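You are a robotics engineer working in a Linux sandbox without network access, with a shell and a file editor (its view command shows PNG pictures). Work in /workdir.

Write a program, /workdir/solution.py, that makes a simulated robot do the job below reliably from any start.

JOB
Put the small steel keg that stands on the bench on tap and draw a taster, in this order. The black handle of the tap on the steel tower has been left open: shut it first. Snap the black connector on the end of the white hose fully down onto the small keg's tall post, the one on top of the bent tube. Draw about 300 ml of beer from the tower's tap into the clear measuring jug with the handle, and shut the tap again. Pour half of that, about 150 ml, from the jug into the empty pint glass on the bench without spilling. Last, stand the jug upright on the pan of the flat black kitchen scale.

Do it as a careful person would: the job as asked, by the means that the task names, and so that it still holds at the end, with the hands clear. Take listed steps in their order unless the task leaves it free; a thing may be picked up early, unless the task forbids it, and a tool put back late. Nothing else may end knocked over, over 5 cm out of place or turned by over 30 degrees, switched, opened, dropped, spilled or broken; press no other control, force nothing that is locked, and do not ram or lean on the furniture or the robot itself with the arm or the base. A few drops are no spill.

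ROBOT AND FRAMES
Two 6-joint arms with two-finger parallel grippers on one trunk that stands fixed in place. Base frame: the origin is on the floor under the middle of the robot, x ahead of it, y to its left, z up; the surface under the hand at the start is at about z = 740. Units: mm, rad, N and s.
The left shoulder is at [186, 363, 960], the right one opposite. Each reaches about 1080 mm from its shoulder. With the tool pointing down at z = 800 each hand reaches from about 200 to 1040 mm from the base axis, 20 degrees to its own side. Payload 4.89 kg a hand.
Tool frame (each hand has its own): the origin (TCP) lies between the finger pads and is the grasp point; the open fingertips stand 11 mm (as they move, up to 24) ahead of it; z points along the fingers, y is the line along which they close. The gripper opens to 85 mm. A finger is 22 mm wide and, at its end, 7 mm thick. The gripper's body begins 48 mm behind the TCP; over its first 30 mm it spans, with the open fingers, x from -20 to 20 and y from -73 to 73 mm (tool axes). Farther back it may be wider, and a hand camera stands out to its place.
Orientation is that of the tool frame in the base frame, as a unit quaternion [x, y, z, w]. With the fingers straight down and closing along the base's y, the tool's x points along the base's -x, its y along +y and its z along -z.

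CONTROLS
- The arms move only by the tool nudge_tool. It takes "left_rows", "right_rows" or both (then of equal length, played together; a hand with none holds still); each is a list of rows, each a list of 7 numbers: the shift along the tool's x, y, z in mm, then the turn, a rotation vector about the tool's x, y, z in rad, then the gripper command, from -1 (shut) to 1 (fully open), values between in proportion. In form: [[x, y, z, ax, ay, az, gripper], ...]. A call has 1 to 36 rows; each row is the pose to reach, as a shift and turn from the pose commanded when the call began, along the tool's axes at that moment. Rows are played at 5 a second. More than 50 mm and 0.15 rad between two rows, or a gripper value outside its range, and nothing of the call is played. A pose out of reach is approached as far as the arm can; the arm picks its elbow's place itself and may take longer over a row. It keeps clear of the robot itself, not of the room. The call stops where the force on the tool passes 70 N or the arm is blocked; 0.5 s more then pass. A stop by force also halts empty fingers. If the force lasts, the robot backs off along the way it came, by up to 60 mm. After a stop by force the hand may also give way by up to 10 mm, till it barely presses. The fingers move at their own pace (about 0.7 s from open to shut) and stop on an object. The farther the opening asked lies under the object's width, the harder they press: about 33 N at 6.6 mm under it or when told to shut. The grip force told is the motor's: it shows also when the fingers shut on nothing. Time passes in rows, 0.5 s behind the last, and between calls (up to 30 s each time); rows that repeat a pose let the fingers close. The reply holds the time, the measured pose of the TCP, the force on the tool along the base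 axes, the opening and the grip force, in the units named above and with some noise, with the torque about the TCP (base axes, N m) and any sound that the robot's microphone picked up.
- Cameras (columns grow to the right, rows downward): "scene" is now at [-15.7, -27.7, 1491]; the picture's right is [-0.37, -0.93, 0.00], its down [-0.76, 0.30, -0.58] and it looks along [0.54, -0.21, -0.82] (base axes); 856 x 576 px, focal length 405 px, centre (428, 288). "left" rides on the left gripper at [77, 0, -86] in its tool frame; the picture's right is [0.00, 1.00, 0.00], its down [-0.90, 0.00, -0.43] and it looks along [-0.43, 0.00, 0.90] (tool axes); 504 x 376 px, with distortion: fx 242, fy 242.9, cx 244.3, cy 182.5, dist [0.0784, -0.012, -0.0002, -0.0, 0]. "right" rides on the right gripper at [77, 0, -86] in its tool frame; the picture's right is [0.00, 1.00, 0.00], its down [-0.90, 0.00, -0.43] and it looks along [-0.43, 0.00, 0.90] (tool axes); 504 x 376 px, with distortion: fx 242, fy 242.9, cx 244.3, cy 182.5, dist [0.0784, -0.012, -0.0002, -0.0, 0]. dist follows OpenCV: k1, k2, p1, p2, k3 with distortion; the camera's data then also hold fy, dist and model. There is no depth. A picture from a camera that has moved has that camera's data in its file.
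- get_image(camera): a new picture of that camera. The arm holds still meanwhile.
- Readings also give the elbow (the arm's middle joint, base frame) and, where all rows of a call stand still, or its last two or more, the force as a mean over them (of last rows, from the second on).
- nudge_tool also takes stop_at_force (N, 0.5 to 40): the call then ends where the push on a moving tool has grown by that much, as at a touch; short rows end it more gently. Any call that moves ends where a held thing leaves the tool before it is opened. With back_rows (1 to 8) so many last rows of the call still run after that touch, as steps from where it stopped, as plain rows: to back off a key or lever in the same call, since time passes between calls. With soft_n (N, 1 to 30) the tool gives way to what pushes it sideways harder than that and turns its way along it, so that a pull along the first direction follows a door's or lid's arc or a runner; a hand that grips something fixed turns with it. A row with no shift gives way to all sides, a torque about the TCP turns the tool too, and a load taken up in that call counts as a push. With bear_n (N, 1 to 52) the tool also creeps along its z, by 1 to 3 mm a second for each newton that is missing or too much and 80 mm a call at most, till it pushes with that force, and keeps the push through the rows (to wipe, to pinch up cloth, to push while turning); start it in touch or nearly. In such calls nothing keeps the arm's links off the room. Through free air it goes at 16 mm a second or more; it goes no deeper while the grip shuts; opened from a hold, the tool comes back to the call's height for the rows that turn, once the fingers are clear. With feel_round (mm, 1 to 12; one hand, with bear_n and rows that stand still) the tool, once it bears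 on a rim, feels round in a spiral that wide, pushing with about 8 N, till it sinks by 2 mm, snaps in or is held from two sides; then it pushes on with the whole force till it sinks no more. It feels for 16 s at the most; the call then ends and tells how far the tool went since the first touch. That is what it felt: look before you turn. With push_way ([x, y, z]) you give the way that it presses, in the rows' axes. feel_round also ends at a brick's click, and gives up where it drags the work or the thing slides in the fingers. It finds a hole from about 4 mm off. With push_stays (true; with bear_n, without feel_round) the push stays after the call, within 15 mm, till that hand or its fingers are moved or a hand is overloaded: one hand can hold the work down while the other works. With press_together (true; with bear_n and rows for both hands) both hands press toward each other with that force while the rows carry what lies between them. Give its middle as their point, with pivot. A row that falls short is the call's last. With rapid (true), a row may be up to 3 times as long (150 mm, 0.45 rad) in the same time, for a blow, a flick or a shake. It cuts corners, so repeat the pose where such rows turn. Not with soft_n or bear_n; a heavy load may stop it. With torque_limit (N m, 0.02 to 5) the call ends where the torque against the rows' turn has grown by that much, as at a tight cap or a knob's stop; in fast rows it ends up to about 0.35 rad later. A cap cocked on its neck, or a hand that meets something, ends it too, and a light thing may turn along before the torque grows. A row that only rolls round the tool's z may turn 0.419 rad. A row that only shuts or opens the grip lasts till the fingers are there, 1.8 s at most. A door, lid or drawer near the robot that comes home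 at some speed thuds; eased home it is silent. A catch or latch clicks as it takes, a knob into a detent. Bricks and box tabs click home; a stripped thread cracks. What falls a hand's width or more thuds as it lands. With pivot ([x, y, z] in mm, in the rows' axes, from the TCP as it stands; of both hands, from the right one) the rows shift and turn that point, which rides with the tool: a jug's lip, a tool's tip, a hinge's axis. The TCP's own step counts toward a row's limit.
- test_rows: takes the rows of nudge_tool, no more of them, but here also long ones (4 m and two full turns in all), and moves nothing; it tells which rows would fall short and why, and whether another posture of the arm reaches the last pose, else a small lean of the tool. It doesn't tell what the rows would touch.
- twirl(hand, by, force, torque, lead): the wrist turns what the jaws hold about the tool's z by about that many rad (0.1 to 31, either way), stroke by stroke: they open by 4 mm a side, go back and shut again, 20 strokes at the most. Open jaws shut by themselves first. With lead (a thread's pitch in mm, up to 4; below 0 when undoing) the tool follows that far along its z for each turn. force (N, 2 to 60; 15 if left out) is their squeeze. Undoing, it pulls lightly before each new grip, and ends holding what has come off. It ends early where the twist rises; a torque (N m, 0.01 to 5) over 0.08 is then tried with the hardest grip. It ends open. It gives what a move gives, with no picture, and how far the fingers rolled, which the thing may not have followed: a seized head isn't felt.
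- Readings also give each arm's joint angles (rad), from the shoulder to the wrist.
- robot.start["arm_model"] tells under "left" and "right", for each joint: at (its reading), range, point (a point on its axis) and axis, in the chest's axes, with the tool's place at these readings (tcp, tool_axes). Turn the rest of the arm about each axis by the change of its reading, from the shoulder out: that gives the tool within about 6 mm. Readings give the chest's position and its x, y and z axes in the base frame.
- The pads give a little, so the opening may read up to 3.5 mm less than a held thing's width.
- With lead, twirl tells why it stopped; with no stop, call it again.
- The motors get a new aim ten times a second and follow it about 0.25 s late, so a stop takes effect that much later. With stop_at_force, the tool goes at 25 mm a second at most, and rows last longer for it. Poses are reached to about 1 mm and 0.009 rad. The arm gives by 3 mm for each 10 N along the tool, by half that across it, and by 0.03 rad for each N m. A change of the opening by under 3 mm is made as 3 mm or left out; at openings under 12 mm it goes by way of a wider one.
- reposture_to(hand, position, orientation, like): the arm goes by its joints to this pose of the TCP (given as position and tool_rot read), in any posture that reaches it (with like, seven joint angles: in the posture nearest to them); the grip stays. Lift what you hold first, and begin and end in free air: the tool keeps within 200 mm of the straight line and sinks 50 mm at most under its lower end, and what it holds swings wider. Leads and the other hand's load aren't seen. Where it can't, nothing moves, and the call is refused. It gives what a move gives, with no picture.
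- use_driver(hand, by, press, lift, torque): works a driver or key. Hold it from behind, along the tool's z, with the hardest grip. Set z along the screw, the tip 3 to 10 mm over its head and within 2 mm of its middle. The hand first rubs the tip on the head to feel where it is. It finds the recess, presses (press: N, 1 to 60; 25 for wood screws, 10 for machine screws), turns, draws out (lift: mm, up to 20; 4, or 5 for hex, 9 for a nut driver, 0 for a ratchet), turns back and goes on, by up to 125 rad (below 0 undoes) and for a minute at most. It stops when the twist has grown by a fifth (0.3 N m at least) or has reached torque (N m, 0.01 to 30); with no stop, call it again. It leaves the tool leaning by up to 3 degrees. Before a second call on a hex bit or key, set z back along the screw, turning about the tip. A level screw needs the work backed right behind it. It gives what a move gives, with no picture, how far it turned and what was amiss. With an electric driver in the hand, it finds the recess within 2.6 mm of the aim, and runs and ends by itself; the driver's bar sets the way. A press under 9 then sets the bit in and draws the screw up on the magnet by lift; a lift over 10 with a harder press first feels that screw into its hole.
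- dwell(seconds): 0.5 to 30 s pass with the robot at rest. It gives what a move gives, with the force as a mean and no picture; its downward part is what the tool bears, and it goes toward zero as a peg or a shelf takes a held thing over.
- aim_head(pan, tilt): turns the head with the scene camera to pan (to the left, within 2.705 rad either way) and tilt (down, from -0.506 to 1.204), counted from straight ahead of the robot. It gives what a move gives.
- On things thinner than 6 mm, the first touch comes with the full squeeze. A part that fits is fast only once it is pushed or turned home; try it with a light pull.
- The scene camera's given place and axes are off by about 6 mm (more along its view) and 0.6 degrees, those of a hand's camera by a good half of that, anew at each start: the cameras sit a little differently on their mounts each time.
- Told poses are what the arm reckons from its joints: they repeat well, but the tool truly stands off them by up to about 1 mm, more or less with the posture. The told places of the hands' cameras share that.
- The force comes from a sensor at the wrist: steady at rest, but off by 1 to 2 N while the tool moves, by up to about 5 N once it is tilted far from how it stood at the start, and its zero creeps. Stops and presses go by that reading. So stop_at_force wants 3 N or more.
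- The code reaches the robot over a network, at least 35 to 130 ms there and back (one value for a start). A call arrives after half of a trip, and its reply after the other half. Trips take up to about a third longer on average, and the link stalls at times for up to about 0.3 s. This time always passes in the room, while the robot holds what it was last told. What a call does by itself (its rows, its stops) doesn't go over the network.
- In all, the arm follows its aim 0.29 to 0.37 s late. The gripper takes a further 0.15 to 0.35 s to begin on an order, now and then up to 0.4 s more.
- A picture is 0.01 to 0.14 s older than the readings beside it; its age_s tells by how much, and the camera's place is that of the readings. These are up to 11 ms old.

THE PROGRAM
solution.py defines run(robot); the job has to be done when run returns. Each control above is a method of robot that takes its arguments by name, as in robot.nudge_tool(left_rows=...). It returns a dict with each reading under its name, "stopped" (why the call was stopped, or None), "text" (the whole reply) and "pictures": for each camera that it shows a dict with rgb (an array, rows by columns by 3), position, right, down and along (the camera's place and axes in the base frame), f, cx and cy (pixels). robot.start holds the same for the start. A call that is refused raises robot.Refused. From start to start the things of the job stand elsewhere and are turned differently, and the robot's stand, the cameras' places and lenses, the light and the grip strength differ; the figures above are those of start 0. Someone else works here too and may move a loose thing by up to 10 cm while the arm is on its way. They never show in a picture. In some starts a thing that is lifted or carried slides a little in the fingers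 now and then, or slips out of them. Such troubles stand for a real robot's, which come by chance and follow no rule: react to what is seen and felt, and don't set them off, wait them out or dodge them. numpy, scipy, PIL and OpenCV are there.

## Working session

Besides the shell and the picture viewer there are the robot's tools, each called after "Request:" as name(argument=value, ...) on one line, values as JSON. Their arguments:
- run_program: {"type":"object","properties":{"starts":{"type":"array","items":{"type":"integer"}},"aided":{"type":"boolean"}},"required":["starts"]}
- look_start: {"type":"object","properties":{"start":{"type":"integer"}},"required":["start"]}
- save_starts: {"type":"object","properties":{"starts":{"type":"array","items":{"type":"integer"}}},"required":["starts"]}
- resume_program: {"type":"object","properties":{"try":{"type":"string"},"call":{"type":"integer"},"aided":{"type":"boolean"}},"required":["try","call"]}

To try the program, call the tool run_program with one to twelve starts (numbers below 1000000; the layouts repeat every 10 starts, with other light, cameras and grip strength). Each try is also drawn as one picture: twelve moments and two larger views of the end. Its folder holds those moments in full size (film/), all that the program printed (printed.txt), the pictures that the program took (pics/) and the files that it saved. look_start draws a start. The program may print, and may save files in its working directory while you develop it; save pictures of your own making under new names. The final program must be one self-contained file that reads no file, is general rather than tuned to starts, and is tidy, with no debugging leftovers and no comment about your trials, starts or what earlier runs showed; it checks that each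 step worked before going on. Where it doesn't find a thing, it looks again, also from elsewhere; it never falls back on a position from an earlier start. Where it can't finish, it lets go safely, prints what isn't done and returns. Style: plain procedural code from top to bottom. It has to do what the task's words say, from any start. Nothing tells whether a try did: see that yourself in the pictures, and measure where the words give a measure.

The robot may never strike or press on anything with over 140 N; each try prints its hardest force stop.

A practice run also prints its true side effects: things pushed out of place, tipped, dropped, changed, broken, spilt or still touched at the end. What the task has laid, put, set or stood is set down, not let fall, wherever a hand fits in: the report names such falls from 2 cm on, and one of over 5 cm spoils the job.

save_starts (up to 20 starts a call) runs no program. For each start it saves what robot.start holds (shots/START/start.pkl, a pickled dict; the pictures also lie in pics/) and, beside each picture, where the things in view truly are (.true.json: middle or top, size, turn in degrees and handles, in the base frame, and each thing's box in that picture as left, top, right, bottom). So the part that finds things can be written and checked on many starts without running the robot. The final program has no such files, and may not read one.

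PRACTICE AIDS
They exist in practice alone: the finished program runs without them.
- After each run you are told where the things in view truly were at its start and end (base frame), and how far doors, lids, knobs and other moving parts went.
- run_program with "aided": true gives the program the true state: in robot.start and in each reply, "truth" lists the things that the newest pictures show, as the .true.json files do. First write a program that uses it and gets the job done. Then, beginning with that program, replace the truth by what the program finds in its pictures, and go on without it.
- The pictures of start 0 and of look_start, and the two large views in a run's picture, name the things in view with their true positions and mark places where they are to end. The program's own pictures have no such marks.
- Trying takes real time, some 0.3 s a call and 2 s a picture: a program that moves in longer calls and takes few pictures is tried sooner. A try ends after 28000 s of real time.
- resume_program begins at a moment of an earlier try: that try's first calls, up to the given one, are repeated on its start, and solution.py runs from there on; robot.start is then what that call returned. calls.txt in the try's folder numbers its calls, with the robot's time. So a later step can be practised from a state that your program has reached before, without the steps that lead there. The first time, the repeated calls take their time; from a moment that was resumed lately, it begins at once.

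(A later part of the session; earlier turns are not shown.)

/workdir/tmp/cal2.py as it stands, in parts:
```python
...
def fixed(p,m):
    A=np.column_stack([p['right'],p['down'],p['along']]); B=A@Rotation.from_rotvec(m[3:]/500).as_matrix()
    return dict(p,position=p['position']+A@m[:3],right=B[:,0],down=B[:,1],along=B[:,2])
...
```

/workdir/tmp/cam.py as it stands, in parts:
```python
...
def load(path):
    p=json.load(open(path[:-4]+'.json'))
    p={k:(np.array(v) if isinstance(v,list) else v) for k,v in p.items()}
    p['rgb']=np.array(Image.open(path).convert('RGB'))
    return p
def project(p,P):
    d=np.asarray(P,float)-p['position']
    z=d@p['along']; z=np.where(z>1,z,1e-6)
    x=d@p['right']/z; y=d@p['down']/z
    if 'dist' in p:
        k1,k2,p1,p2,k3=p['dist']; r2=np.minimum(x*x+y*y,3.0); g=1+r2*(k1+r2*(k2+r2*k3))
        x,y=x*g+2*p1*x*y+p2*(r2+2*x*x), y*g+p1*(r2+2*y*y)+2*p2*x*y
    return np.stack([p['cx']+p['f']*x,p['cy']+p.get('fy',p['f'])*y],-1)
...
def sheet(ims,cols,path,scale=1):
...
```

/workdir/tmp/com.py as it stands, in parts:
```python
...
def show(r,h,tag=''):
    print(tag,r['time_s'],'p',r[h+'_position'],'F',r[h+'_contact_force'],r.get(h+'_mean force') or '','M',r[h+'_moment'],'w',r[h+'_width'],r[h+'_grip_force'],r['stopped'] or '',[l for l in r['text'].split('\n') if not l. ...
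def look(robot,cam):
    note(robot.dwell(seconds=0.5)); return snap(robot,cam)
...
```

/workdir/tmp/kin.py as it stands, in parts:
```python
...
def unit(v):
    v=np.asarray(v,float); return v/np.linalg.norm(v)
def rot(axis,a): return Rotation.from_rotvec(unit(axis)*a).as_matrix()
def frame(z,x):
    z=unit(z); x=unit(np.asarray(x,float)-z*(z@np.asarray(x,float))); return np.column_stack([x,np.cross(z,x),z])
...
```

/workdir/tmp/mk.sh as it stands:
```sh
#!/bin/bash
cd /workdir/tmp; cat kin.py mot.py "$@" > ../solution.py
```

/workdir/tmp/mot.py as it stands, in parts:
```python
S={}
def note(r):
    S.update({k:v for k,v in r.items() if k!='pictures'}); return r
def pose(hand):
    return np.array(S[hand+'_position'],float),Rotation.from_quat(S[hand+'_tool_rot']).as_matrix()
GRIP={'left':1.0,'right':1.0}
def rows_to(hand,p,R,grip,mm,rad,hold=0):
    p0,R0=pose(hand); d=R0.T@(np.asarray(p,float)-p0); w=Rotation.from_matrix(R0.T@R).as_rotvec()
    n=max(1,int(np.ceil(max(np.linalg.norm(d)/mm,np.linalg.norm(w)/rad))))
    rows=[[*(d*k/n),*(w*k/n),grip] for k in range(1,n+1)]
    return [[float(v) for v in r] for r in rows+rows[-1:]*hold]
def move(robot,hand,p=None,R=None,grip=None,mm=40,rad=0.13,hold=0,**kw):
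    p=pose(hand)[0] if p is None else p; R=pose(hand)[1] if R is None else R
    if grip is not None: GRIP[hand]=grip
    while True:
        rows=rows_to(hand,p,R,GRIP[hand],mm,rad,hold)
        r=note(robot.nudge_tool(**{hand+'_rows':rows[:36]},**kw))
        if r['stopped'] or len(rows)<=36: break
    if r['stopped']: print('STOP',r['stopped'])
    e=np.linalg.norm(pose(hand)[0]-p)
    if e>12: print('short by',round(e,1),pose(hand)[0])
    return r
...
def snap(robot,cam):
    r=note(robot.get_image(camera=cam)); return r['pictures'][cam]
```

View /workdir/tmp/v.png

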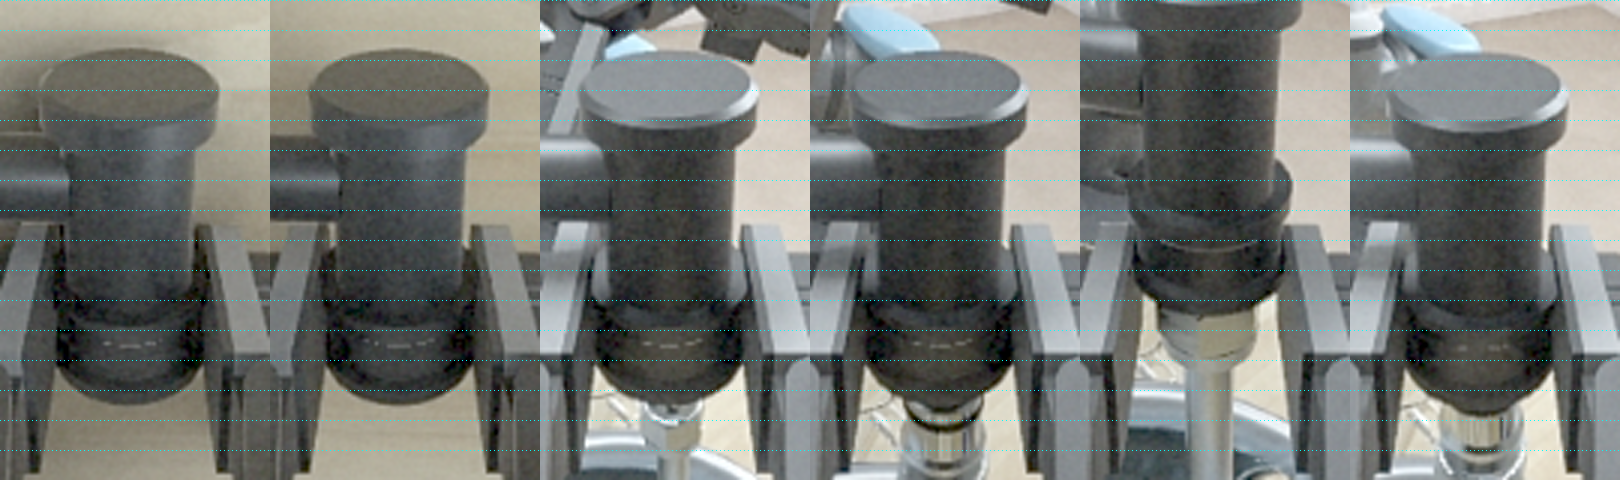

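```bash
cd /workdir/tmp; cat > ov.py <<'E'
from cal2 import *
def ring(c,ax,r,n=60):
    F=frame(ax,[0.3,0.5,0.7]); t=np.linspace(0,2*np.pi,n); return c+r*(np.outer(np.cos(t),F[:,0])+np.outer(np.sin(t),F[:,1]))
def zoom(p,pts,c,hw,hh,k=3,gam=0.6):
    u,v=np.round(project(p,c)).astype(int)
    im=cv2.getRectSubPix(p['rgb'],(2*hw+1,2*hh+1),(float(u),float(v)))
    im=cv2.resize((255*(im/255.)**gam).astype(np.uint8),None,fx=k,fy=k,interpolation=cv2.INTER_CUBIC)
    for P,col in pts:
        for a in (project(p,P)-[u-hw,v-hh]+0.5)*k-0.5:
            x,y=np.round(a).astype(int)
            if 0<=y<im.shape[0] and 0<=x<im.shape[1]: im[y,x]=col
    return im
E
python3 -c "
from ov import *
u=unit([-0.23,-0.17,0.96]); top=np.array([483.7,-67.7,1180])+29*u
ims=[]
for n in ('027_right','034_left','040_left'):
    p=load(f'../runs/008_start1/pics/{n}.png'); print(p['position'],p['along'],p['along']@u)
    if 'left' in n: p=fixed(p,np.load('m_left.npy'))
    pts=[(ring(top-d*u,u,r),(255,0,0)) for d,r in ((0,7.2),(14,7.2),(29,8))]+[(ring(top+(6+d)*u,u,r),(0,255,0)) for d,r in ((0,12.5),(18,12.5),(53,12.5))]
    ims.append(zoom(p,pts,top+12*u,70,110))
sheet(ims,3,'v.png')
"; grep -c . ../runs/008_start1/calls.txt
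```

```text
[ 513.8 -160.3 1310. ] [-0.435   0.7477 -0.5017] -0.5078284242460189
[ 401.    16.1 1208.9] [ 0.6357 -0.7717  0.0156] -4.592199884668008e-05
[ 490.7   41.2 1237. ] [-0.1361 -0.9679 -0.2111] -0.006798452437954228
37
```

View /workdir/tmp/v.png

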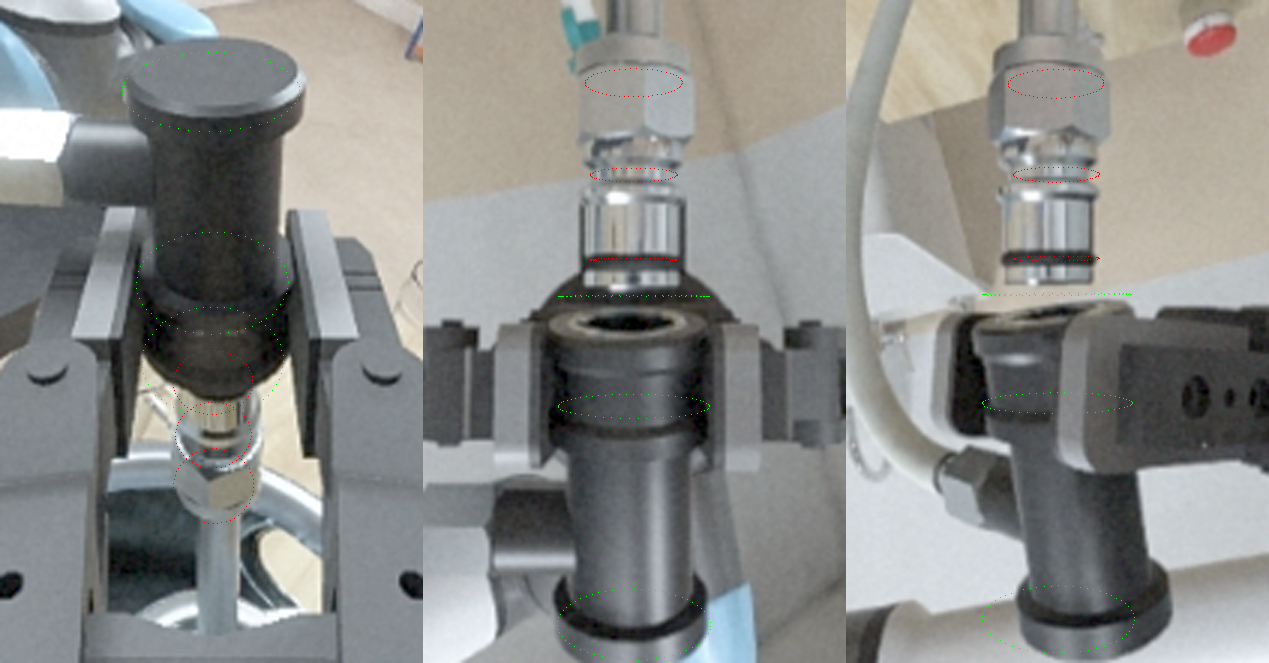

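```bash
cd /workdir/tmp; cat > e6.py <<'E'
def run(robot):
    note(robot.start); GRIP['right']=-1
    al=np.radians(5); R=frame([np.sin(al),0,-np.cos(al)],-X); p=np.array([387,-251,766.2])
    mouth=R.T@(np.array([401.5,-251,752.5])-p)
    u=unit([-0.23,-0.17,0.96]); top=np.array([483.7,-67.7,1180])+29*u
    R2=frame(-u,rot(Z,-np.radians(50))@-Y)@frame(X,-Y).T@R
    move(robot,'right',top+6*u-R2@mouth,R2,hold=2)
    for k in range(12):
        snap(robot,'right'); show(note(robot.dwell(seconds=1 if k<6 else 5)),'right')
E
./mk.sh com.py e6.py
cat > last.sh <<'E'
ls -d /workdir/runs/* | tail -1
E
```

```text
(no output)
```

Request:
resume_program(try="006_start1", call=17)

```text
start 1: the program ran to its end; ended at 79 s after 25 calls; force stops 0; side effects: beer disconnect collar is still touched; picture: runs/009_start1/film.png
truly, at the start (base frame, mm): tap handle middle [788.0, 150.0, 1074.0], turned to 32.0 degrees (shut 0.0, open 32.0); small keg beer post middle [480.0, -70.0, 1194.0], turned to 0.0 degrees (shut 0.0, open 180.0); measuring jug middle [295.0, 171.0, 812.0], turned -3.0 degrees; pint glass middle [437.0, 501.0, 815.0], turned 180.0 degrees; kitchen scale pan top [358.0, -470.0, 758.0], turned -90.0 degrees; small keg gas post middle [516.0, -32.0, 1081.0], turned to 0.0 degrees (shut 0.0, open 180.0); small keg clamp middle [492.0, -45.0, 1057.0], turned -98.0 degrees; small keg clamp swing bolt middle [507.0, -91.0, 1057.0], turned to 0.1 degrees (shut 0.0, open 95.0); small keg clamp jaw middle [530.0, -48.0, 1057.0], turned to -0.2 degrees (shut 0.0, open 115.0); small keg clamp wing nut middle [538.0, -96.0, 1057.0], turned to 4.8 degrees (shut 0.0, open 2520.0); small keg cap middle [508.0, -45.0, 983.0], turned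 0.0 degrees
truly, at the end (base frame, mm): tap handle middle [819.0, 150.0, 1083.0], turned to 0.8 degrees (shut 0.0, open 32.0); small keg beer post middle [480.0, -70.0, 1194.0], turned to 0.0 degrees (shut 0.0, open 180.0); measuring jug middle [295.0, 171.0, 812.0], turned -3.0 degrees; pint glass middle [437.0, 501.0, 815.0], turned 180.0 degrees; kitchen scale pan top [358.0, -470.0, 758.0], turned -90.0 degrees; black beer disconnect collar middle [474.0, -77.0, 1225.0], slid to -0.0 (shut 0.0, open 4.0); black beer disconnect middle [458.0, -88.0, 1237.0], turned -147.0 degrees; small keg gas post middle [516.0, -32.0, 1081.0], turned to 0.0 degrees (shut 0.0, open 180.0); small keg clamp swing bolt middle [507.0, -91.0, 1057.0], turned to 0.1 degrees (shut 0.0, open 95.0); small keg clamp middle [492.0, -45.0, 1057.0], turned -98.0 degrees; small keg clamp wing nut middle [538.0, -96.0, 1057.0], turned to 4.8 degrees (shut 0.0, open 2520.0); small keg clamp jaw middle [530.0, -48.0, 1057.0], turned to -0.2 degrees (shut 0.0, open 115.0); small keg cap middle [508.0, -45.0, 983.0], turned 0.0 degrees; beer line middle [608.0, -87.0, 922.0]; small keg middle [509.0, -45.0, 898.0], turned 0.0 degrees; regulator knob middle [825.0, 388.0, 1155.0], turned to 0.0 degrees (shut 0.0, open 300.0)
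truly, parts that move: tap handle turns from 0 (shut) to 32 (open) degrees: 32 at the start, 0.8 to 32 on the way, 0.8 at the end; small keg beer post turns from 0 (shut) to 180 (open) degrees: 0 at the start, 0 to 0 on the way, 0 at the end; small keg gas post turns from 0 (shut) to 180 (open) degrees: 0 at the start, 0 to 0 on the way, 0 at the end; small keg clamp swing bolt turns from 0 (shut) to 95 (open) degrees: 0.1 at the start, 0.1 to 0.1 on the way, 0.1 at the end; small keg clamp jaw turns from 0 (shut) to 115 (open) degrees: -0.2 at the start, -0.2 to -0.2 on the way, -0.2 at the end; small keg clamp wing nut turns from 0 (shut) to 2520 (open) degrees: 4.8 at the start, 4.8 to 4.8 on the way, 4.8 at the end; black beer disconnect collar slides from 0 (shut) to 4 (open) mm: -0 at the start, -0 to -0 on the way, -0 at the end; regulator knob turns from 0 (shut) to 300 (open) degrees: 0 at the start, 0 to 0 on the way, 0 at the end
 36.9 p [481.1, -87.0, 1228.4] F [-1.8, 0.9, 0.7] [-1.88, 0.81, 0.8] M [-0.24, -0.17, -0.01] w 26.4 37.6  
 38.6 p [481.1, -87.0, 1228.4] F [-1.8, 0.9, 0.5] [-1.88, 0.8, 0.77] M [-0.22, -0.16, -0.02] w 26.4 37.9  
 40.3 p [481.1, -87.0, 1228.4] F [-1.8, 0.9, 0.8] [-1.89, 0.79, 0.77] M [-0.25, -0.18, -0.01] w 26.4 37.7  
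 41.9 p [481.1, -87.0, 1228.4] F [-1.9, 0.9, 0.7] [-1.9, 0.8, 0.77] M [-0.23, -0.16, -0.02] w 26.4 38.2  
 43.6 p [481.1, -87.0, 1228.4] F [-1.9, 0.9, 0.6] [-1.91, 0.81, 0.76] M [-0.22, -0.16, -0.02] w 26.4 37.8  
 45.2 p [481.1, -87.0, 1228.4] F [-1.9, 0.7, 0.8] [-1.95, 0.78, 0.77] M [-0.24, -0.17, -0.04] w 26.4 37.8  
 50.9 p [481.1, -87.0, 1228.4] F [-1.7, 0.6, 0.5] [-1.89, 0.76, 0.78] M [-0.21, -0.15, -0.02] w 26.4 37.8  
 56.6 p [481.1, -87.0, 1228.4] F [-1.7, 0.6, 0.7] [-1.9, 0.73, 0.79] M [-0.23, -0.16, -0.03] w 26.4 37.9  
 62.2 p [481.1, -87.0, 1228.4] F [-1.7, 0.7, 0.6] [-1.88, 0.72, 0.79] M [-0.22, -0.15, -0.01] w 26.4 38.2  
 67.9 p [481.1, -87.0, 1228.4] F [-1.9, 0.6, 0.6] [-1.89, 0.71, 0.77] M [-0.21, -0.16, -0.04] w 26.4 38.0  
 73.6 p [481.1, -87.0, 1228.4] F [-1.8, 0.5, 0.9] [-1.9, 0.65, 0.79] M [-0.25, -0.19, -0.05] w 26.4 37.6  
 79.2 p [481.1, -87.0, 1228.4] F [-1.9, 0.5, 0.9] [-1.89, 0.61, 0.79] M [-0.24, -0.18, -0.05] w 26.4 37.9
```

```bash
cd /workdir/tmp; python3 -c "
from cam import *
import glob
fs=sorted(glob.glob('../runs/009_start1/pics/*right.png'))[-12:]
z=lambda f,y:cv2.resize((255*(load(f)['rgb'][y-80:y+80,244-36:244+36]/255.)**0.5).astype(np.uint8),None,fx=1.75,fy=1.75,interpolation=cv2.INTER_CUBIC)
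ims=[z(f,210) for f in fs]
for i in ims: i[::20,::4]=(0,255,255)
sheet(ims,12,'v.png')"
```

```text
(no output)
```

View /workdir/tmp/v.png

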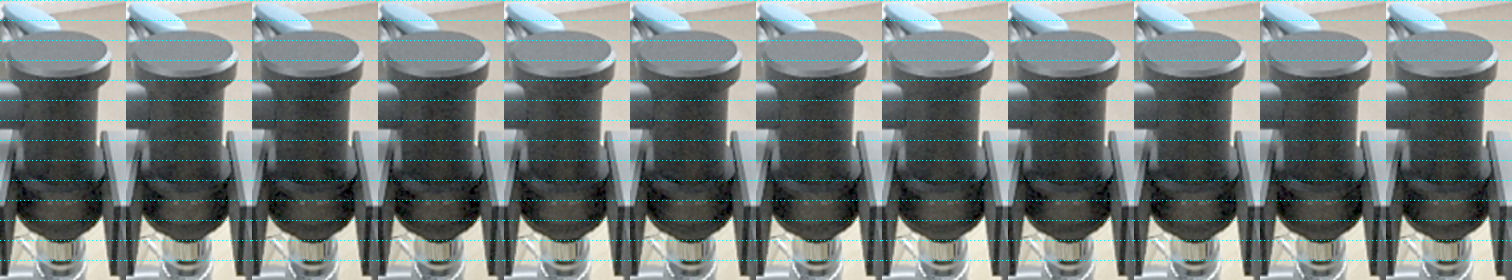

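```bash
cd /workdir/tmp; python3 - <<'E'
s=open('mot.py').read()
s=s.replace("def rows_to(hand,p,R,grip,mm,rad,hold=0):\n    p0,R0=pose(hand)","AIM={}\ndef aim(hand): return AIM.get(hand) or pose(hand)\ndef rows_to(hand,p,R,grip,mm,rad,hold=0):\n    p0,R0=aim(hand)")
s=s.replace("p=pose(hand)[0] if p is None else p; R=pose(hand)[1] if R is None else R","p=aim(hand)[0] if p is None else np.asarray(p,float); R=aim(hand)[1] if R is None else R")
s=s.replace("        if r['stopped'] or len(rows)<=36: break","        AIM[hand]=(p,R) if len(rows)<=36 and not r['stopped'] and 'out of reach' not in r['text'] else None\n        if r['stopped'] or len(rows)<=36: break")
s=s.replace("    if r['stopped']: print('STOP',r['stopped'])\n    return r\ndef snap","    AIM[hand]=None\n    if r['stopped']: print('STOP',r['stopped'])\n    return r\ndef snap")
s=s.replace("print('STOP',r['stopped'])","print('STOP',r['stopped'][:60])")
open('mot.py','w').write(s)
E
cat > e5.py <<'E'
def run(robot):
    note(robot.start); GRIP['right']=-1
    al=np.radians(5); R=frame([np.sin(al),0,-np.cos(al)],-X); p=np.array([387,-251,766.2])
    mouth=R.T@(np.array([401.5,-251,752.5])-p)
    u=unit([-0.23,-0.17,0.96]); top=np.array([483.7,-67.7,1180])+29*u
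    R2=frame(-u,rot(Z,-np.radians(50))@-Y)@frame(X,-Y).T@R
    e1=R2[:,1]; e2=np.cross(u,e1)
    for off in [(0.5,0.5),(1,1),(0,1),(1,0),(-1,1),(1,2),(1,-1),(-1,-1),(-1,0),(0,-1),(2,1)]:
        o=off[0]*e1+off[1]*e2
        move(robot,'right',top+o+5*u-R2@mouth,R2,hold=2)
        F0=np.array(S['right_contact_force']); out=[]
        for d in (-1,0.5,2,3.5,5,6.5,8,9.5,11,12.5,14,15.5,17,18.5,20,21.5,23,24.5,26):
            r=move(robot,'right',top+o-d*u-R2@mouth,R2,mm=2,hold=1)
            p,R=pose('right'); F=np.array(r['right_contact_force'])-F0; m=p+R@mouth-top
            M=np.array(r['right_moment'])
            out.append('%.1f(%.1f,%.1f) F%.0f(%.0f,%.0f)%s'%(-m@u,m@e1,m@e2,F@u,F@e1,F@e2,' SNAP' if 'snap' in r['text'] else ''))
            if F@u>(20 if -m@u<2 else 27): break
        print(off,' | '.join(out),S['right_width'])
        if -m@u>2: break
    look(robot,'right')
E
./mk.sh com.py e5.py
```

```text
(no output)
```

Request:
resume_program(try="006_start1", call=17)

```text
start 1: the program ran to its end; ended at 95 s after 53 calls; force stops 0; side effects: beer disconnect collar is still touched; picture: runs/010_start1/film.png
truly, at the start (base frame, mm): tap handle middle [788.0, 150.0, 1074.0], turned to 32.0 degrees (shut 0.0, open 32.0); small keg beer post middle [480.0, -70.0, 1194.0], turned to 0.0 degrees (shut 0.0, open 180.0); measuring jug middle [295.0, 171.0, 812.0], turned -3.0 degrees; pint glass middle [437.0, 501.0, 815.0], turned 180.0 degrees; kitchen scale pan top [358.0, -470.0, 758.0], turned -90.0 degrees; small keg gas post middle [516.0, -32.0, 1081.0], turned to 0.0 degrees (shut 0.0, open 180.0); small keg clamp middle [492.0, -45.0, 1057.0], turned -98.0 degrees; small keg clamp swing bolt middle [507.0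, -91.0, 1057.0], turned to 0.1 degrees (shut 0.0, open 95.0); small keg clamp jaw middle [530.0, -48.0, 1057.0], turned to -0.2 degrees (shut 0.0, open 115.0); small keg clamp wing nut middle [538.0, -96.0, 1057.0], turned to 4.8 degrees (shut 0.0, open 2520.0); small keg cap middle [508.0, -45.0, 983.0], turned 0.0 degrees
truly, at the end (base frame, mm): tap handle middle [819.0, 150.0, 1083.0], turned to 0.8 degrees (shut 0.0, open 32.0); small keg beer post middle [480.0, -70.0, 1194.0], turned to -0.0 degrees (shut 0.0, open 180.0); measuring jug middle [295.0, 171.0, 812.0], turned -3.0 degrees; pint glass middle [437.0, 501.0, 815.0], turned 180.0 degrees; kitchen scale pan top [358.0, -470.0, 758.0], turned -90.0 degrees; black beer disconnect collar middle [477.0, -79.0, 1220.0], slid to -0.0 (shut 0.0, open 4.0); black beer disconnect middle [462.0, -89.0, 1233.0], turned -154.0 degrees; small keg gas post middle [516.0, -32.0, 1081.0], turned to 0.0 degrees (shut 0.0, open 180.0); small keg clamp swing bolt middle [507.0, -91.0, 1057.0], turned to 0.2 degrees (shut 0.0, open 95.0); small keg clamp middle [492.0, -45.0, 1057.0], turned -98.0 degrees; small keg clamp wing nut middle [538.0, -96.0, 1057.0], turned to 6.2 degrees (shut 0.0, open 2520.0); small keg clamp jaw middle [530.0, -48.0, 1057.0], turned to -0.2 degrees (shut 0.0, open 115.0); small keg cap middle [508.0, -45.0, 983.0], turned 0.0 degrees; beer line middle [607.0, -85.0, 920.0]; small keg middle [509.0, -45.0, 898.0], turned 0.0 degrees; regulator knob middle [825.0, 388.0, 1155.0], turned to 0.0 degrees (shut 0.0, open 300.0)
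truly, parts that move: tap handle turns from 0 (shut) to 32 (open) degrees: 32 at the start, 0.8 to 32 on the way, 0.8 at the end; small keg beer post turns from 0 (shut) to 180 (open) degrees: 0 at the start, 0 to 0 on the way, -0 at the end; small keg gas post turns from 0 (shut) to 180 (open) degrees: 0 at the start, 0 to 0 on the way, 0 at the end; small keg clamp swing bolt turns from 0 (shut) to 95 (open) degrees: 0.1 at the start, 0.1 to 0.2 on the way, 0.2 at the end; small keg clamp jaw turns from 0 (shut) to 115 (open) degrees: -0.2 at the start, -0.2 to -0.2 on the way, -0.2 at the end; small keg clamp wing nut turns from 0 (shut) to 2520 (open) degrees: 4.8 at the start, 4.8 to 6.2 on the way, 6.2 at the end; black beer disconnect collar slides from 0 (shut) to 4 (open) mm: -0 at the start, -0 to -0 on the way, -0 at the end; regulator knob turns from 0 (shut) to 300 (open) degrees: 0 at the start, 0 to 0 on the way, 0 at the end
(0.5, 0.5) -1.8(0.8,0.5) F0(-0,0) | -1.7(0.6,0.6) F8(3,-0) | -1.8(0.6,0.6) F12(2,1) | -1.7(0.5,0.6) F16(2,-2) | -1.4(0.6,0.6) F23(5,-2) 26.4
(1, 1) -1.7(1.1,1.1) F1(-0,-1) | -1.6(1.0,1.2) F4(0,-1) | -1.6(1.0,1.1) F9(0,-0) | -1.6(0.9,1.2) F17(1,-3) | -1.5(0.9,1.3) F20(3,-3) 26.4
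(0, 1) -2.0(-0.5,0.6) F1(0,-0) | -1.4(-0.2,0.7) F7(-1,-0) | -1.4(-0.2,0.7) F10(-1,-1) | -1.3(-0.3,0.9) F18(3,-2) | -1.3(-0.3,0.8) F22(4,-2) 26.4
(1, 0) -1.4(1.0,-0.4) F1(0,-1) | -1.5(0.9,-0.4) F5(2,-1) | -1.4(0.9,-0.4) F12(3,-1) | -1.3(0.9,-0.4) F16(2,-2) | -1.3(0.9,-0.4) F20(4,-3) | -0.4(1.1,-0.4) F24(4,-2) 26.4
(-1, 1) -2.0(-1.2,0.6) F1(-0,-0) | -0.3(-1.2,0.0) F4(1,-0) | -0.4(-1.2,0.0) F10(1,-2) | -0.3(-1.2,0.1) F14(0,-1) | -0.2(-1.3,0.1) F17(2,-2) | 0.0(-1.3,0.3) F25(5,-2) 26.4
(1, 2) -1.5(0.8,1.5) F0(-1,-0) | -0.5(0.5,1.4) F0(-1,0) | -0.1(0.5,1.1) F7(1,1) | 0.0(0.6,1.1) F13(0,-1) | 0.2(0.7,1.0) F17(2,-2) | 0.2(0.7,1.0) F20(3,-2) | 1.5(0.6,0.7) F23(4,-1) 26.4
(1, -1) -1.7(1.2,-1.6) F-1(0,0) | 0.6(0.7,-1.8) F-0(1,-0) | 1.6(0.8,-2.5) F-0(0,0) | 1.6(0.8,-2.4) F4(2,-0) | 1.7(0.7,-2.4) F12(1,-1) | 1.7(0.7,-2.3) F16(2,-2) | 1.7(0.6,-2.4) F20(4,-2) | 3.1(0.2,-2.8) F21(4,-2) | 3.8(0.2,-2.6) F26(3,-3) | 3.7(0.2,-2.6) F31(4,-4) 26.0
```

```bash
cd /workdir/tmp; python3 -c "
from cam import *
S=[pickle.load(open(f'../shots/{i}/start.pkl','rb')) for i in range(20)]
print({(p['f'],p['fy'],p['cx'],p['cy'],tuple(p['dist']),p['rgb'].shape) for s in S for p in (s['pictures']['left'],s['pictures']['right'])})
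from scipy.spatial.transform import Rotation
for s in S[:6]:
  for h in ('left','right'):
    R=Rotation.from_quat(s[h+'_tool_rot']).as_matrix(); p=s['pictures'][h]
    print((R.T@(p['position']-s[h+'_position'])).round(1),(R.T@p['along']).round(4),s[h+'_width'],end=' | ')
  print()
ims=[s['pictures'][h]['rgb'][196:,:] for s in S[:6] for h in ('left','right')]
sheet([(255*(i/255.)**0.6).astype(np.uint8) for i in ims],3,'v.png')
"
```

```text
{(242.0, 242.9, 244.3, 182.5, (np.float64(0.0784), np.float64(-0.012), np.float64(-0.0002), np.float64(-0.0), np.float64(0.0)), (376, 504, 3))}
[ 76.7  -1.6 -86.6] [-4.308e-01  4.000e-04  9.025e-01] 85.1 | [ 78.4   0.4 -86. ] [-4.314e-01  4.000e-04  9.022e-01] 85.1 | 
[ 78.7   0.8 -86.5] [-4.326e-01  8.000e-04  9.015e-01] 85.1 | [ 75.8   1.7 -86.2] [-0.4312  0.001   0.9023] 85.1 | 
[ 77.9  -0.6 -86.7] [-4.305e-01 -3.000e-04  9.026e-01] 85.1 | [ 77.2   1.3 -86.1] [-4.303e-01 -6.000e-04  9.027e-01] 85.1 | 
[ 78.   -1.3 -86.9] [-0.4308  0.      0.9024] 85.1 | [ 78.3   1.5 -86. ] [-4.303e-01  6.000e-04  9.027e-01] 85.1 | 
[ 78.3  -1.4 -87. ] [-4.302e-01  1.000e-04  9.027e-01] 85.3 | [ 77.5   1.8 -85.9] [-4.298e-01 -1.000e-04  9.029e-01] 85.3 | 
[ 76.4   1.6 -87.1] [-0.4312  0.0026  0.9023] 85.2 | [ 74.8  -0.5 -86. ] [-0.431   0.0012  0.9024] 85.2 | 
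```

View /workdir/tmp/v.png

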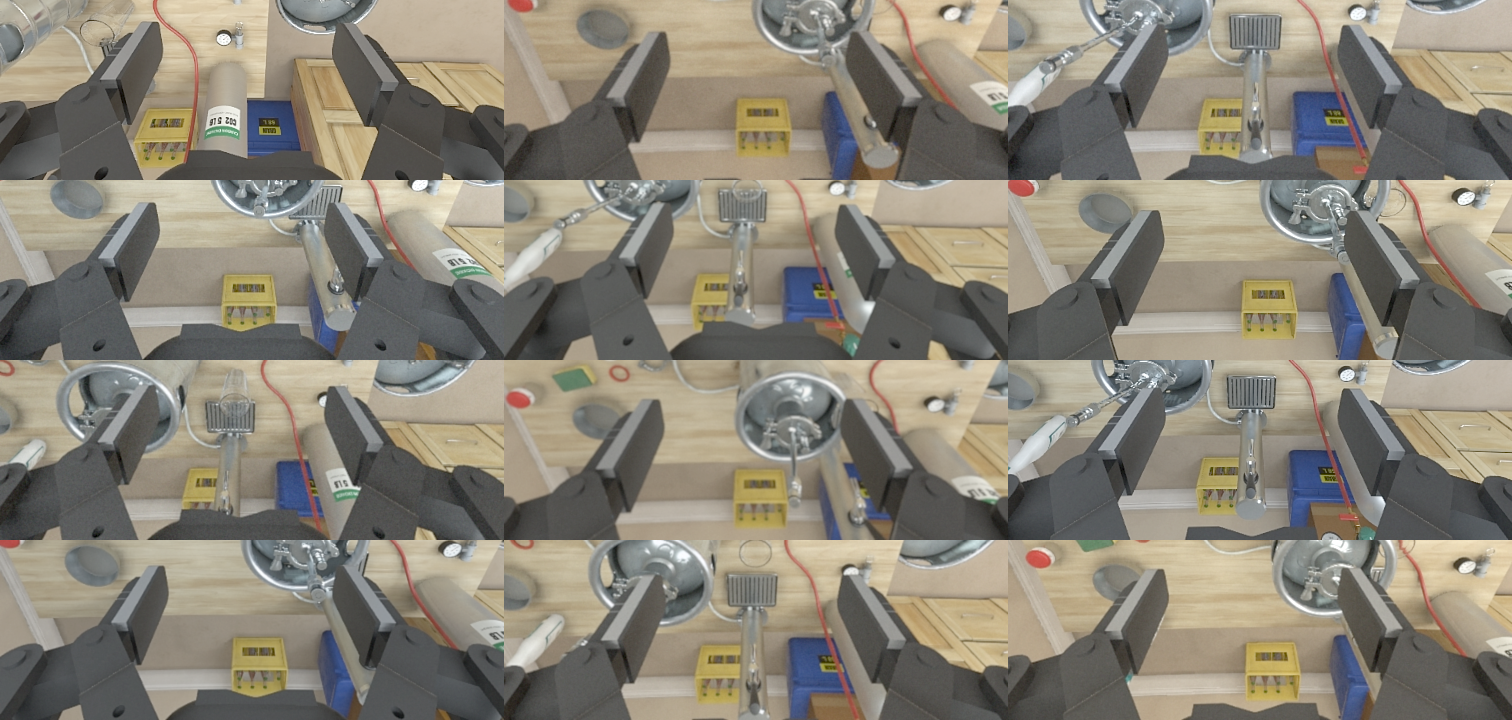

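```bash
cd /workdir/tmp; grep -n -E " 4[5-9]\.. s" ../runs/005_start1/calls.txt | tr '\n' ';'; cat > e5.py <<'E'
def run(robot):
    note(robot.start); GRIP['right']=-1
    al=np.radians(5); R=frame([np.sin(al),0,-np.cos(al)],-X); p=np.array([387,-251,766.2])
    mouth=R.T@(np.array([401.5,-251,752.5])-p)
    u=unit([-0.23,-0.17,0.96]); top=np.array([483.7,-67.7,1180])+29*u
    R2=frame(-u,rot(Z,-np.radians(50))@-Y)@frame(X,-Y).T@R
    e1=R2[:,1]; e2=np.cross(u,e1)
    def go(a,b,d):
        r=move(robot,'right',top+a*e1+b*e2-d*u-R2@mouth,R2,mm=2,hold=1)
        p,R=pose('right'); F=np.array(r['right_contact_force'])-[-1.5,0.7,0.5]; m=p+R@mouth-top
        print('[%.1f %.1f %.1f] %.1f(%.1f,%.1f) F%.0f(%.0f,%.0f)%s'%(a,b,d,-m@u,m@e1,m@e2,F@u,F@e1,F@e2,' SNAP' if 'snap' in r['text'] else ''),end=' | ')
    look(robot,'right')
    for a,b in [(0,0),(1,0),(2,0),(0,0),(-1,0),(-2,0),(0,0),(0,1),(0,2),(0,0),(0,-1),(0,-2),(0,0)]: go(a,b,4)
    print()
    for d in (2,0,-2,-5,-2,0,2,4,6,7,8,9,10,11,12,13,14,16,18,20,21,22,23,24,25,26): go(0,0,d)
E
./mk.sh com.py e5.py
```

```text
41:41 45.7 s nudge_tool;42:42 47.6 s nudge_tool;43:43 49.1 s nudge_tool;
```

Request:
resume_program(try="005_start1", call=42)

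```text
start 1: the program ran to its end; ended at 94 s after 41 calls; force stops 0; side effects: beer disconnect collar is still touched; picture: runs/011_start1/film.png
truly, at the start (base frame, mm): tap handle middle [788.0, 150.0, 1074.0], turned to 32.0 degrees (shut 0.0, open 32.0); small keg beer post middle [480.0, -70.0, 1194.0], turned to 0.0 degrees (shut 0.0, open 180.0); measuring jug middle [295.0, 171.0, 812.0], turned -3.0 degrees; pint glass middle [437.0, 501.0, 815.0], turned 180.0 degrees; kitchen scale pan top [358.0, -470.0, 758.0], turned -90.0 degrees; small keg gas post middle [516.0, -32.0, 1081.0], turned to 0.0 degrees (shut 0.0, open 180.0); small keg clamp middle [492.0, -45.0, 1057.0], turned -98.0 degrees; small keg clamp swing bolt middle [507.0, -91.0, 1057.0], turned to 0.1 degrees (shut 0.0, open 95.0); small keg clamp jaw middle [530.0, -48.0, 1057.0], turned to -0.2 degrees (shut 0.0, open 115.0); small keg clamp wing nut middle [538.0, -96.0, 1057.0], turned to 4.8 degrees (shut 0.0, open 2520.0); small keg cap middle [508.0, -45.0, 983.0], turned 0.0 degrees
truly, at the end (base frame, mm): tap handle middle [788.0, 150.0, 1074.0], turned to 32.0 degrees (shut 0.0, open 32.0); small keg beer post middle [480.0, -70.0, 1194.0], turned to -0.0 degrees (shut 0.0, open 180.0); measuring jug middle [295.0, 171.0, 812.0], turned -3.0 degrees; pint glass middle [437.0, 501.0, 815.0], turned 180.0 degrees; kitchen scale pan top [358.0, -470.0, 758.0], turned -90.0 degrees; black beer disconnect collar middle [479.0, -72.0, 1200.0], slid to -0.0 (shut 0.0, open 4.0); black beer disconnect middle [463.0, -82.0, 1213.0], turned -146.0 degrees; small keg gas post middle [516.0, -32.0, 1081.0], turned to 0.0 degrees (shut 0.0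, open 180.0); small keg clamp swing bolt middle [507.0, -91.0, 1057.0], turned to 0.2 degrees (shut 0.0, open 95.0); small keg clamp middle [492.0, -45.0, 1057.0], turned -98.0 degrees; small keg clamp wing nut middle [538.0, -96.0, 1057.0], turned to 6.1 degrees (shut 0.0, open 2520.0); small keg clamp jaw middle [530.0, -48.0, 1057.0], turned to -0.2 degrees (shut 0.0, open 115.0); small keg cap middle [508.0, -45.0, 983.0], turned 0.0 degrees; beer line middle [608.0, -87.0, 908.0]; small keg middle [509.0, -45.0, 898.0], turned 0.0 degrees
truly, parts that move: tap handle turns from 0 (shut) to 32 (open) degrees: 32 at the start, 32 to 32 on the way, 32 at the end; small keg beer post turns from 0 (shut) to 180 (open) degrees: 0 at the start, 0 to 0 on the way, -0 at the end; small keg gas post turns from 0 (shut) to 180 (open) degrees: 0 at the start, 0 to 0 on the way, 0 at the end; small keg clamp swing bolt turns from 0 (shut) to 95 (open) degrees: 0.1 at the start, 0.1 to 0.2 on the way, 0.2 at the end; small keg clamp jaw turns from 0 (shut) to 115 (open) degrees: -0.2 at the start, -0.2 to -0.2 on the way, -0.2 at the end; small keg clamp wing nut turns from 0 (shut) to 2520 (open) degrees: 4.8 at the start, 4.8 to 6.1 on the way, 6.1 at the end; black beer disconnect collar slides from 0 (shut) to 4 (open) mm: -0 at the start, -0 to -0 on the way, -0 at the end; spare clamp wing nut turns from 0 (shut) to 2520 (open) degrees: 42.2 at the start, 42.2 to 42.2 on the way, 42.2 at the end
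[0.0 0.0 4.0] 4.8(-0.2,0.1) F-1(2,1) | [1.0 0.0 4.0] 5.0(0.1,-0.1) F1(-2,1) | [2.0 0.0 4.0] 4.9(0.4,0.1) F-2(-6,0) | [0.0 0.0 4.0] 4.9(0.1,-0.2) F-0(1,2) | [-1.0 0.0 4.0] 4.8(-0.1,0.1) F-0(4,1) | [-2.0 0.0 4.0] 4.8(-0.2,0.0) F-0(4,1) | [0.0 0.0 4.0] 4.8(-0.1,0.0) F1(1,-0) | [0.0 1.0 4.0] 4.9(-0.2,0.1) F1(3,-1) | [0.0 2.0 4.0] 5.0(-0.1,0.1) F1(1,-3) | [0.0 0.0 4.0] 5.1(-0.2,0.1) F0(-0,-0) | [0.0 -1.0 4.0] 5.1(-0.1,0.1) F0(2,2) | [0.0 -2.0 4.0] 4.6(0.0,-0.2) F-1(2,5) | [0.0 0.0 4.0] 4.7(-0.0,-0.2) F0(0,1) | 
[0.0 0.0 2.0] 2.8(-0.3,-0.4) F0(1,0) | [0.0 0.0 0.0] 1.0(0.3,-0.3) F0(0,0) | [0.0 0.0 -2.0] -1.1(-0.4,-0.5) F0(0,-0) | [0.0 0.0 -5.0] -4.1(-0.2,-0.3) F-0(0,1) | [0.0 0.0 -2.0] -2.1(-0.8,-0.3) F0(1,0) | [0.0 0.0 0.0] 0.4(-0.2,-0.2) F0(0,-0) | [0.0 0.0 2.0] 2.5(-0.1,-0.1) F0(1,-0) | [0.0 0.0 4.0] 4.1(-0.3,0.1) F2(2,0) | [0.0 0.0 6.0] 6.4(-0.0,0.2) F1(1,1) | [0.0 0.0 7.0] 6.9(0.1,0.2) F4(1,0) | [0.0 0.0 8.0] 6.9(0.1,0.2) F8(3,-1) | [0.0 0.0 9.0] 6.9(0.1,0.2) F12(3,1) | [0.0 0.0 10.0] 6.8(0.1,0.4) F16(4,0) | [0.0 0.0 11.0] 6.9(0.1,0.4) F16(4,0) | [0.0 0.0 12.0] 7.0(0.0,0.3) F21(4,-2) | [0.0 0.0 13.0] 8.6(0.2,0.3) F20(5,0) | [0.0 0.0 14.0] 10.1(0.1,0.4) F19(5,0) | [0.0 0.0 16.0] 13.0(0.2,0.5) F16(4,-0) | [0.0 0.0 18.0] 15.6(0.2,0.6) F13(4,0) | [0.0 0.0 20.0] 19.2(0.1,0.7) F7(4,1) | [0.0 0.0 21.0] 19.4(-0.1,0.7) F8(3,3) | [0.0 0.0 22.0] 20.4(0.0,0.9) F9(4,3) | [0.0 0.0 23.0] 22.5(0.1,0.9) F5(1,1) | [0.0 0.0 24.0] 22.5(0.1,0.9) F9(3,2) | [0.0 0.0 25.0] 22.3(0.1,0.8) F14(5,2) SNAP | [0.0 0.0 26.0] 22.2(0.1,0.8) F17(4,-0) |
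```

```bash
cd /workdir/tmp; cat > e5.py <<'E'
def run(robot):
    note(robot.start); GRIP['right']=-1
    al=np.radians(5); R=frame([np.sin(al),0,-np.cos(al)],-X); p=np.array([387,-251,766.2])
    mouth=R.T@(np.array([401.5,-251,752.5])-p)
    u=unit([-0.23,-0.17,0.96]); top=np.array([483.7,-67.7,1180])+29*u
    R2=frame(-u,rot(Z,-np.radians(50))@-Y)@frame(X,-Y).T@R
    e1=R2[:,1]; e2=np.cross(u,e1)
    def rep(r):
        p,R=pose('right'); F=np.array(r['right_contact_force'])-[-1.5,0.7,0.5]; m=p+R@mouth-top
        print('%.1f(%.1f,%.1f) F%.0f(%.0f,%.0f)%s'%(-m@u,m@e1,m@e2,F@u,F@e1,F@e2,' SNAP' if 'snap' in r['text'] else ''),end=' | ')
        return m
    def go(a,b,d,t=0,**kw):
        R=rot(e2,t)@R2
        return move(robot,'right',top+a*e1+b*e2-d*u-R@mouth,R,mm=kw.pop('mm',2),rad=0.03,hold=1,**kw)
    sg=np.sign(np.cross(e2,e1)@u)
    go(0,0,-6)
    for a,b in [(2,0),(-2,0),(0,2),(0,-2),(1.5,2.5),(-1.5,-2.5),(-2.5,2),(2.5,-2),(0,0)]:
        print('\ntilt',a,b,end=': ')
        t=0.14*sg
        go(a-4,b,-6,t); rep(go(a-4,b,0,t)); rep(go(a+3,b,0.3,t,mm=1)); rep(go(a+3,b,1,t/2)); m=rep(go(a+3,b,2,0))
        m=rep(go(m@e1,m@e2,3,0)); m=rep(go(m@e1,m@e2,max(3,-m@u+3),0))
        go(m@e1,m@e2,-6)
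    for a,b,w in [(1,0,3),(0,-1.5,3),(-1.5,1.5,3),(1,1,2)]:
        print('\nfeel',a,b,w,end=': ')
        go(a,b,-6); go(a,b,-3); t=S['time_s']
        r=note(robot.nudge_tool(right_rows=[[0,0,0,0,0,0,-1]]*10,bear_n=10,feel_round=w,push_way=[float(v) for v in R2.T@-u])); m=rep(r); AIM['right']=None; print(S['time_s']-t,end='')
        go(m@e1,m@e2,-6)
    look(robot,'right')
E
./mk.sh com.py e5.py
```

```text
(no output)
```

Request:
resume_program(try="005_start1", call=42)

```text
start 1: the program ran to its end; ended at 225 s after 91 calls; force stops 0; side effects: beer disconnect collar is still touched; picture: runs/012_start1/film.png
truly, at the start (base frame, mm): tap handle middle [788.0, 150.0, 1074.0], turned to 32.0 degrees (shut 0.0, open 32.0); small keg beer post middle [480.0, -70.0, 1194.0], turned to 0.0 degrees (shut 0.0, open 180.0); measuring jug middle [295.0, 171.0, 812.0], turned -3.0 degrees; pint glass middle [437.0, 501.0, 815.0], turned 180.0 degrees; kitchen scale pan top [358.0, -470.0, 758.0], turned -90.0 degrees; small keg gas post middle [516.0, -32.0, 1081.0], turned to 0.0 degrees (shut 0.0, open 180.0); small keg clamp middle [492.0, -45.0, 1057.0], turned -98.0 degrees; small keg clamp swing bolt middle [507.0, -91.0, 1057.0], turned to 0.1 degrees (shut 0.0, open 95.0); small keg clamp jaw middle [530.0, -48.0, 1057.0], turned to -0.2 degrees (shut 0.0, open 115.0); small keg clamp wing nut middle [538.0, -96.0, 1057.0], turned to 4.8 degrees (shut 0.0, open 2520.0); small keg cap middle [508.0, -45.0, 983.0], turned 0.0 degrees
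truly, at the end (base frame, mm): tap handle middle [788.0, 150.0, 1074.0], turned to 32.0 degrees (shut 0.0, open 32.0); small keg beer post middle [480.0, -70.0, 1194.0], turned to 0.0 degrees (shut 0.0, open 180.0); measuring jug middle [295.0, 171.0, 812.0], turned -3.0 degrees; pint glass middle [437.0, 501.0, 815.0], turned 180.0 degrees; kitchen scale pan top [358.0, -470.0, 758.0], turned -90.0 degrees; black beer disconnect collar middle [473.0, -76.0, 1226.0], slid to -0.0 (shut 0.0, open 4.0); black beer disconnect middle [459.0, -89.0, 1239.0], turned -145.0 degrees; small keg gas post middle [516.0, -31.0, 1081.0], turned to 0.0 degrees (shut 0.0, open 180.0); small keg clamp swing bolt middle [507.0, -91.0, 1057.0], turned to 0.2 degrees (shut 0.0, open 95.0); small keg clamp middle [492.0, -45.0, 1057.0], turned -98.0 degrees; small keg clamp wing nut middle [538.0, -96.0, 1057.0], turned to 8.8 degrees (shut 0.0, open 2520.0); small keg clamp jaw middle [530.0, -48.0, 1057.0], turned to -0.2 degrees (shut 0.0, open 115.0); small keg cap middle [508.0, -45.0, 983.0], turned 0.0 degrees; beer line middle [610.0, -87.0, 919.0]; small keg middle [509.0, -45.0, 898.0], turned 0.0 degrees
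truly, parts that move: tap handle turns from 0 (shut) to 32 (open) degrees: 32 at the start, 32 to 32 on the way, 32 at the end; small keg beer post turns from 0 (shut) to 180 (open) degrees: 0 at the start, 0 to 0 on the way, 0 at the end; small keg gas post turns from 0 (shut) to 180 (open) degrees: 0 at the start, 0 to 0 on the way, 0 at the end; small keg clamp swing bolt turns from 0 (shut) to 95 (open) degrees: 0.1 at the start, 0.1 to 0.2 on the way, 0.2 at the end; small keg clamp jaw turns from 0 (shut) to 115 (open) degrees: -0.2 at the start, -0.2 to -0.2 on the way, -0.2 at the end; small keg clamp wing nut turns from 0 (shut) to 2520 (open) degrees: 4.8 at the start, 4.8 to 8.8 on the way, 8.8 at the end; black beer disconnect collar slides from 0 (shut) to 4 (open) mm: -0 at the start, -0 to -0 on the way, -0 at the end

tilt 2 0: -0.1(-2.3,0.2) F4(1,-1) | 1.0(1.2,-0.5) F0(-13,1) | 1.6(1.3,-0.1) F-0(-13,-1) | 1.9(0.8,-0.1) F-0(-14,-1) | 4.1(0.6,-0.2) F0(0,-0) | 6.8(0.3,0.0) F5(-0,2) | 
tilt -2 0: -0.1(-6.5,-0.1) F1(1,1) | 0.8(0.6,-0.3) F0(0,-0) | 1.3(0.9,-0.4) F0(-0,0) | 2.3(0.3,-0.3) F-0(0,-0) | 3.4(0.1,-0.3) F-0(0,-0) | 6.3(0.2,0.1) F1(1,2) | 
tilt 0 2: -0.9(-4.6,1.3) F6(1,-0) | -1.4(1.0,1.3) F6(-3,-1) | -0.9(1.3,1.3) F10(-4,-3) | -0.9(1.3,1.6) F14(-1,-3) | -0.9(1.2,1.4) F17(4,-0) | -0.9(1.1,1.3) F16(4,-0) | 
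tilt 0 -2: -0.3(-5.0,-2.0) F0(-0,-0) | 0.5(0.5,-2.3) F-2(-6,0) | 0.9(0.3,-2.1) F3(-5,1) | 0.7(0.8,-1.9) F6(-5,1) | 1.0(0.2,-1.9) F8(1,-0) | 1.2(0.0,-1.8) F13(3,1) | 
tilt 1.5 2.5: -1.0(-3.2,2.5) F5(1,-1) | -1.4(2.5,1.9) F6(-4,-1) | -1.3(2.8,1.8) F9(-1,-1) | -0.8(2.8,1.9) F13(-1,-3) | -0.8(2.8,1.8) F16(4,-0) | -0.8(2.7,1.8) F16(3,-0) | 
tilt -1.5 -2.5: -0.3(-6.0,-3.0) F1(0,-0) | 0.5(0.5,-2.6) F-1(-4,-0) | 0.8(0.1,-2.3) F2(-4,-0) | 0.9(0.3,-2.6) F6(-1,0) | 0.8(0.1,-2.5) F9(4,0) | 0.9(0.1,-2.5) F13(5,-0) | 
tilt -2.5 2: -0.4(-6.9,1.7) F1(0,0) | -0.9(-1.0,1.1) F6(-2,-1) | -0.9(-0.7,1.1) F8(-2,-1) | -0.8(-1.0,1.2) F11(-2,-3) | -0.7(-1.1,1.2) F17(4,0) | -0.7(-1.1,1.1) F17(4,0) | 
tilt 2.5 -2: 0.4(-1.8,-3.0) F1(-0,0) | -0.6(1.8,-2.9) F4(-9,-1) | 0.1(1.6,-2.7) F3(-8,-1) | 0.8(1.6,-3.0) F3(-12,-1) | 0.7(1.4,-3.2) F9(0,1) | 0.8(0.8,-2.9) F13(2,1) | 
tilt 0 0: -0.1(-4.6,-0.6) F0(-0,0) | -0.3(1.1,-0.6) F2(-3,-1) | 0.2(1.1,-0.4) F3(-4,-0) | 1.1(0.8,-0.4) F2(-4,-1) | 3.2(0.4,-0.7) F-0(0,1) | 5.8(0.2,-0.3) F1(-0,2) | 
feel 1 0 3: 7.5(0.4,-0.1) F2(-0,0) | 6.800000000000011
feel 0 -1.5 3: 7.3(0.2,0.1) F2(-1,0) | 4.699999999999989
feel -1.5 1.5 3: 8.9(0.0,0.8) F2(-0,0) | 11.5
feel 1 1 2: 9.4(0.1,0.9) F2(0,0) | 7.099999999999994
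```

```bash
cd /workdir/tmp; head -c 900 $(bash last.sh)/printed.txt
```

```text
tilt 2 0: -0.1(-2.3,0.2) F4(1,-1) | 1.0(1.2,-0.5) F0(-13,1) | 1.6(1.3,-0.1) F-0(-13,-1) | 1.9(0.8,-0.1) F-0(-14,-1) | 4.1(0.6,-0.2) F0(0,-0) | 6.8(0.3,0.0) F5(-0,2) | 
tilt -2 0: -0.1(-6.5,-0.1) F1(1,1) | 0.8(0.6,-0.3) F0(0,-0) | 1.3(0.9,-0.4) F0(-0,0) | 2.3(0.3,-0.3) F-0(0,-0) | 3.4(0.1,-0.3) F-0(0,-0) | 6.3(0.2,0.1) F1(1,2) | 
tilt 0 2: -0.9(-4.6,1.3) F6(1,-0) | -1.4(1.0,1.3) F6(-3,-1) | -0.9(1.3,1.3) F10(-4,-3) | -0.9(1.3,1.6) F14(-1,-3) | -0.9(1.2,1.4) F17(4,-0) | -0.9(1.1,1.3) F16(4,-0) | 
tilt 0 -2: -0.3(-5.0,-2.0) F0(-0,-0) | 0.5(0.5,-2.3) F-2(-6,0) | 0.9(0.3,-2.1) F3(-5,1) | 0.7(0.8,-1.9) F6(-5,1) | 1.0(0.2,-1.9) F8(1,-0) | 1.2(0.0,-1.8) F13(3,1) | 
tilt 1.5 2.5: -1.0(-3.2,2.5) F5(1,-1) | -1.4(2.5,1.9) F6(-4,-1) | -1.3(2.8,1.8) F9(-1,-1) | -0.8(2.8,1.9) F13(-1,-3) | -0.8(2.8,1.8) F16(4,-0) | -0.8(2.7,1.8) F16(3,-0) | 
tilt -1.5 -2.5: -0.3(-6.0,-3.0) F1(0,-0) | 0.5(0.5,-2.6) F-1(
```

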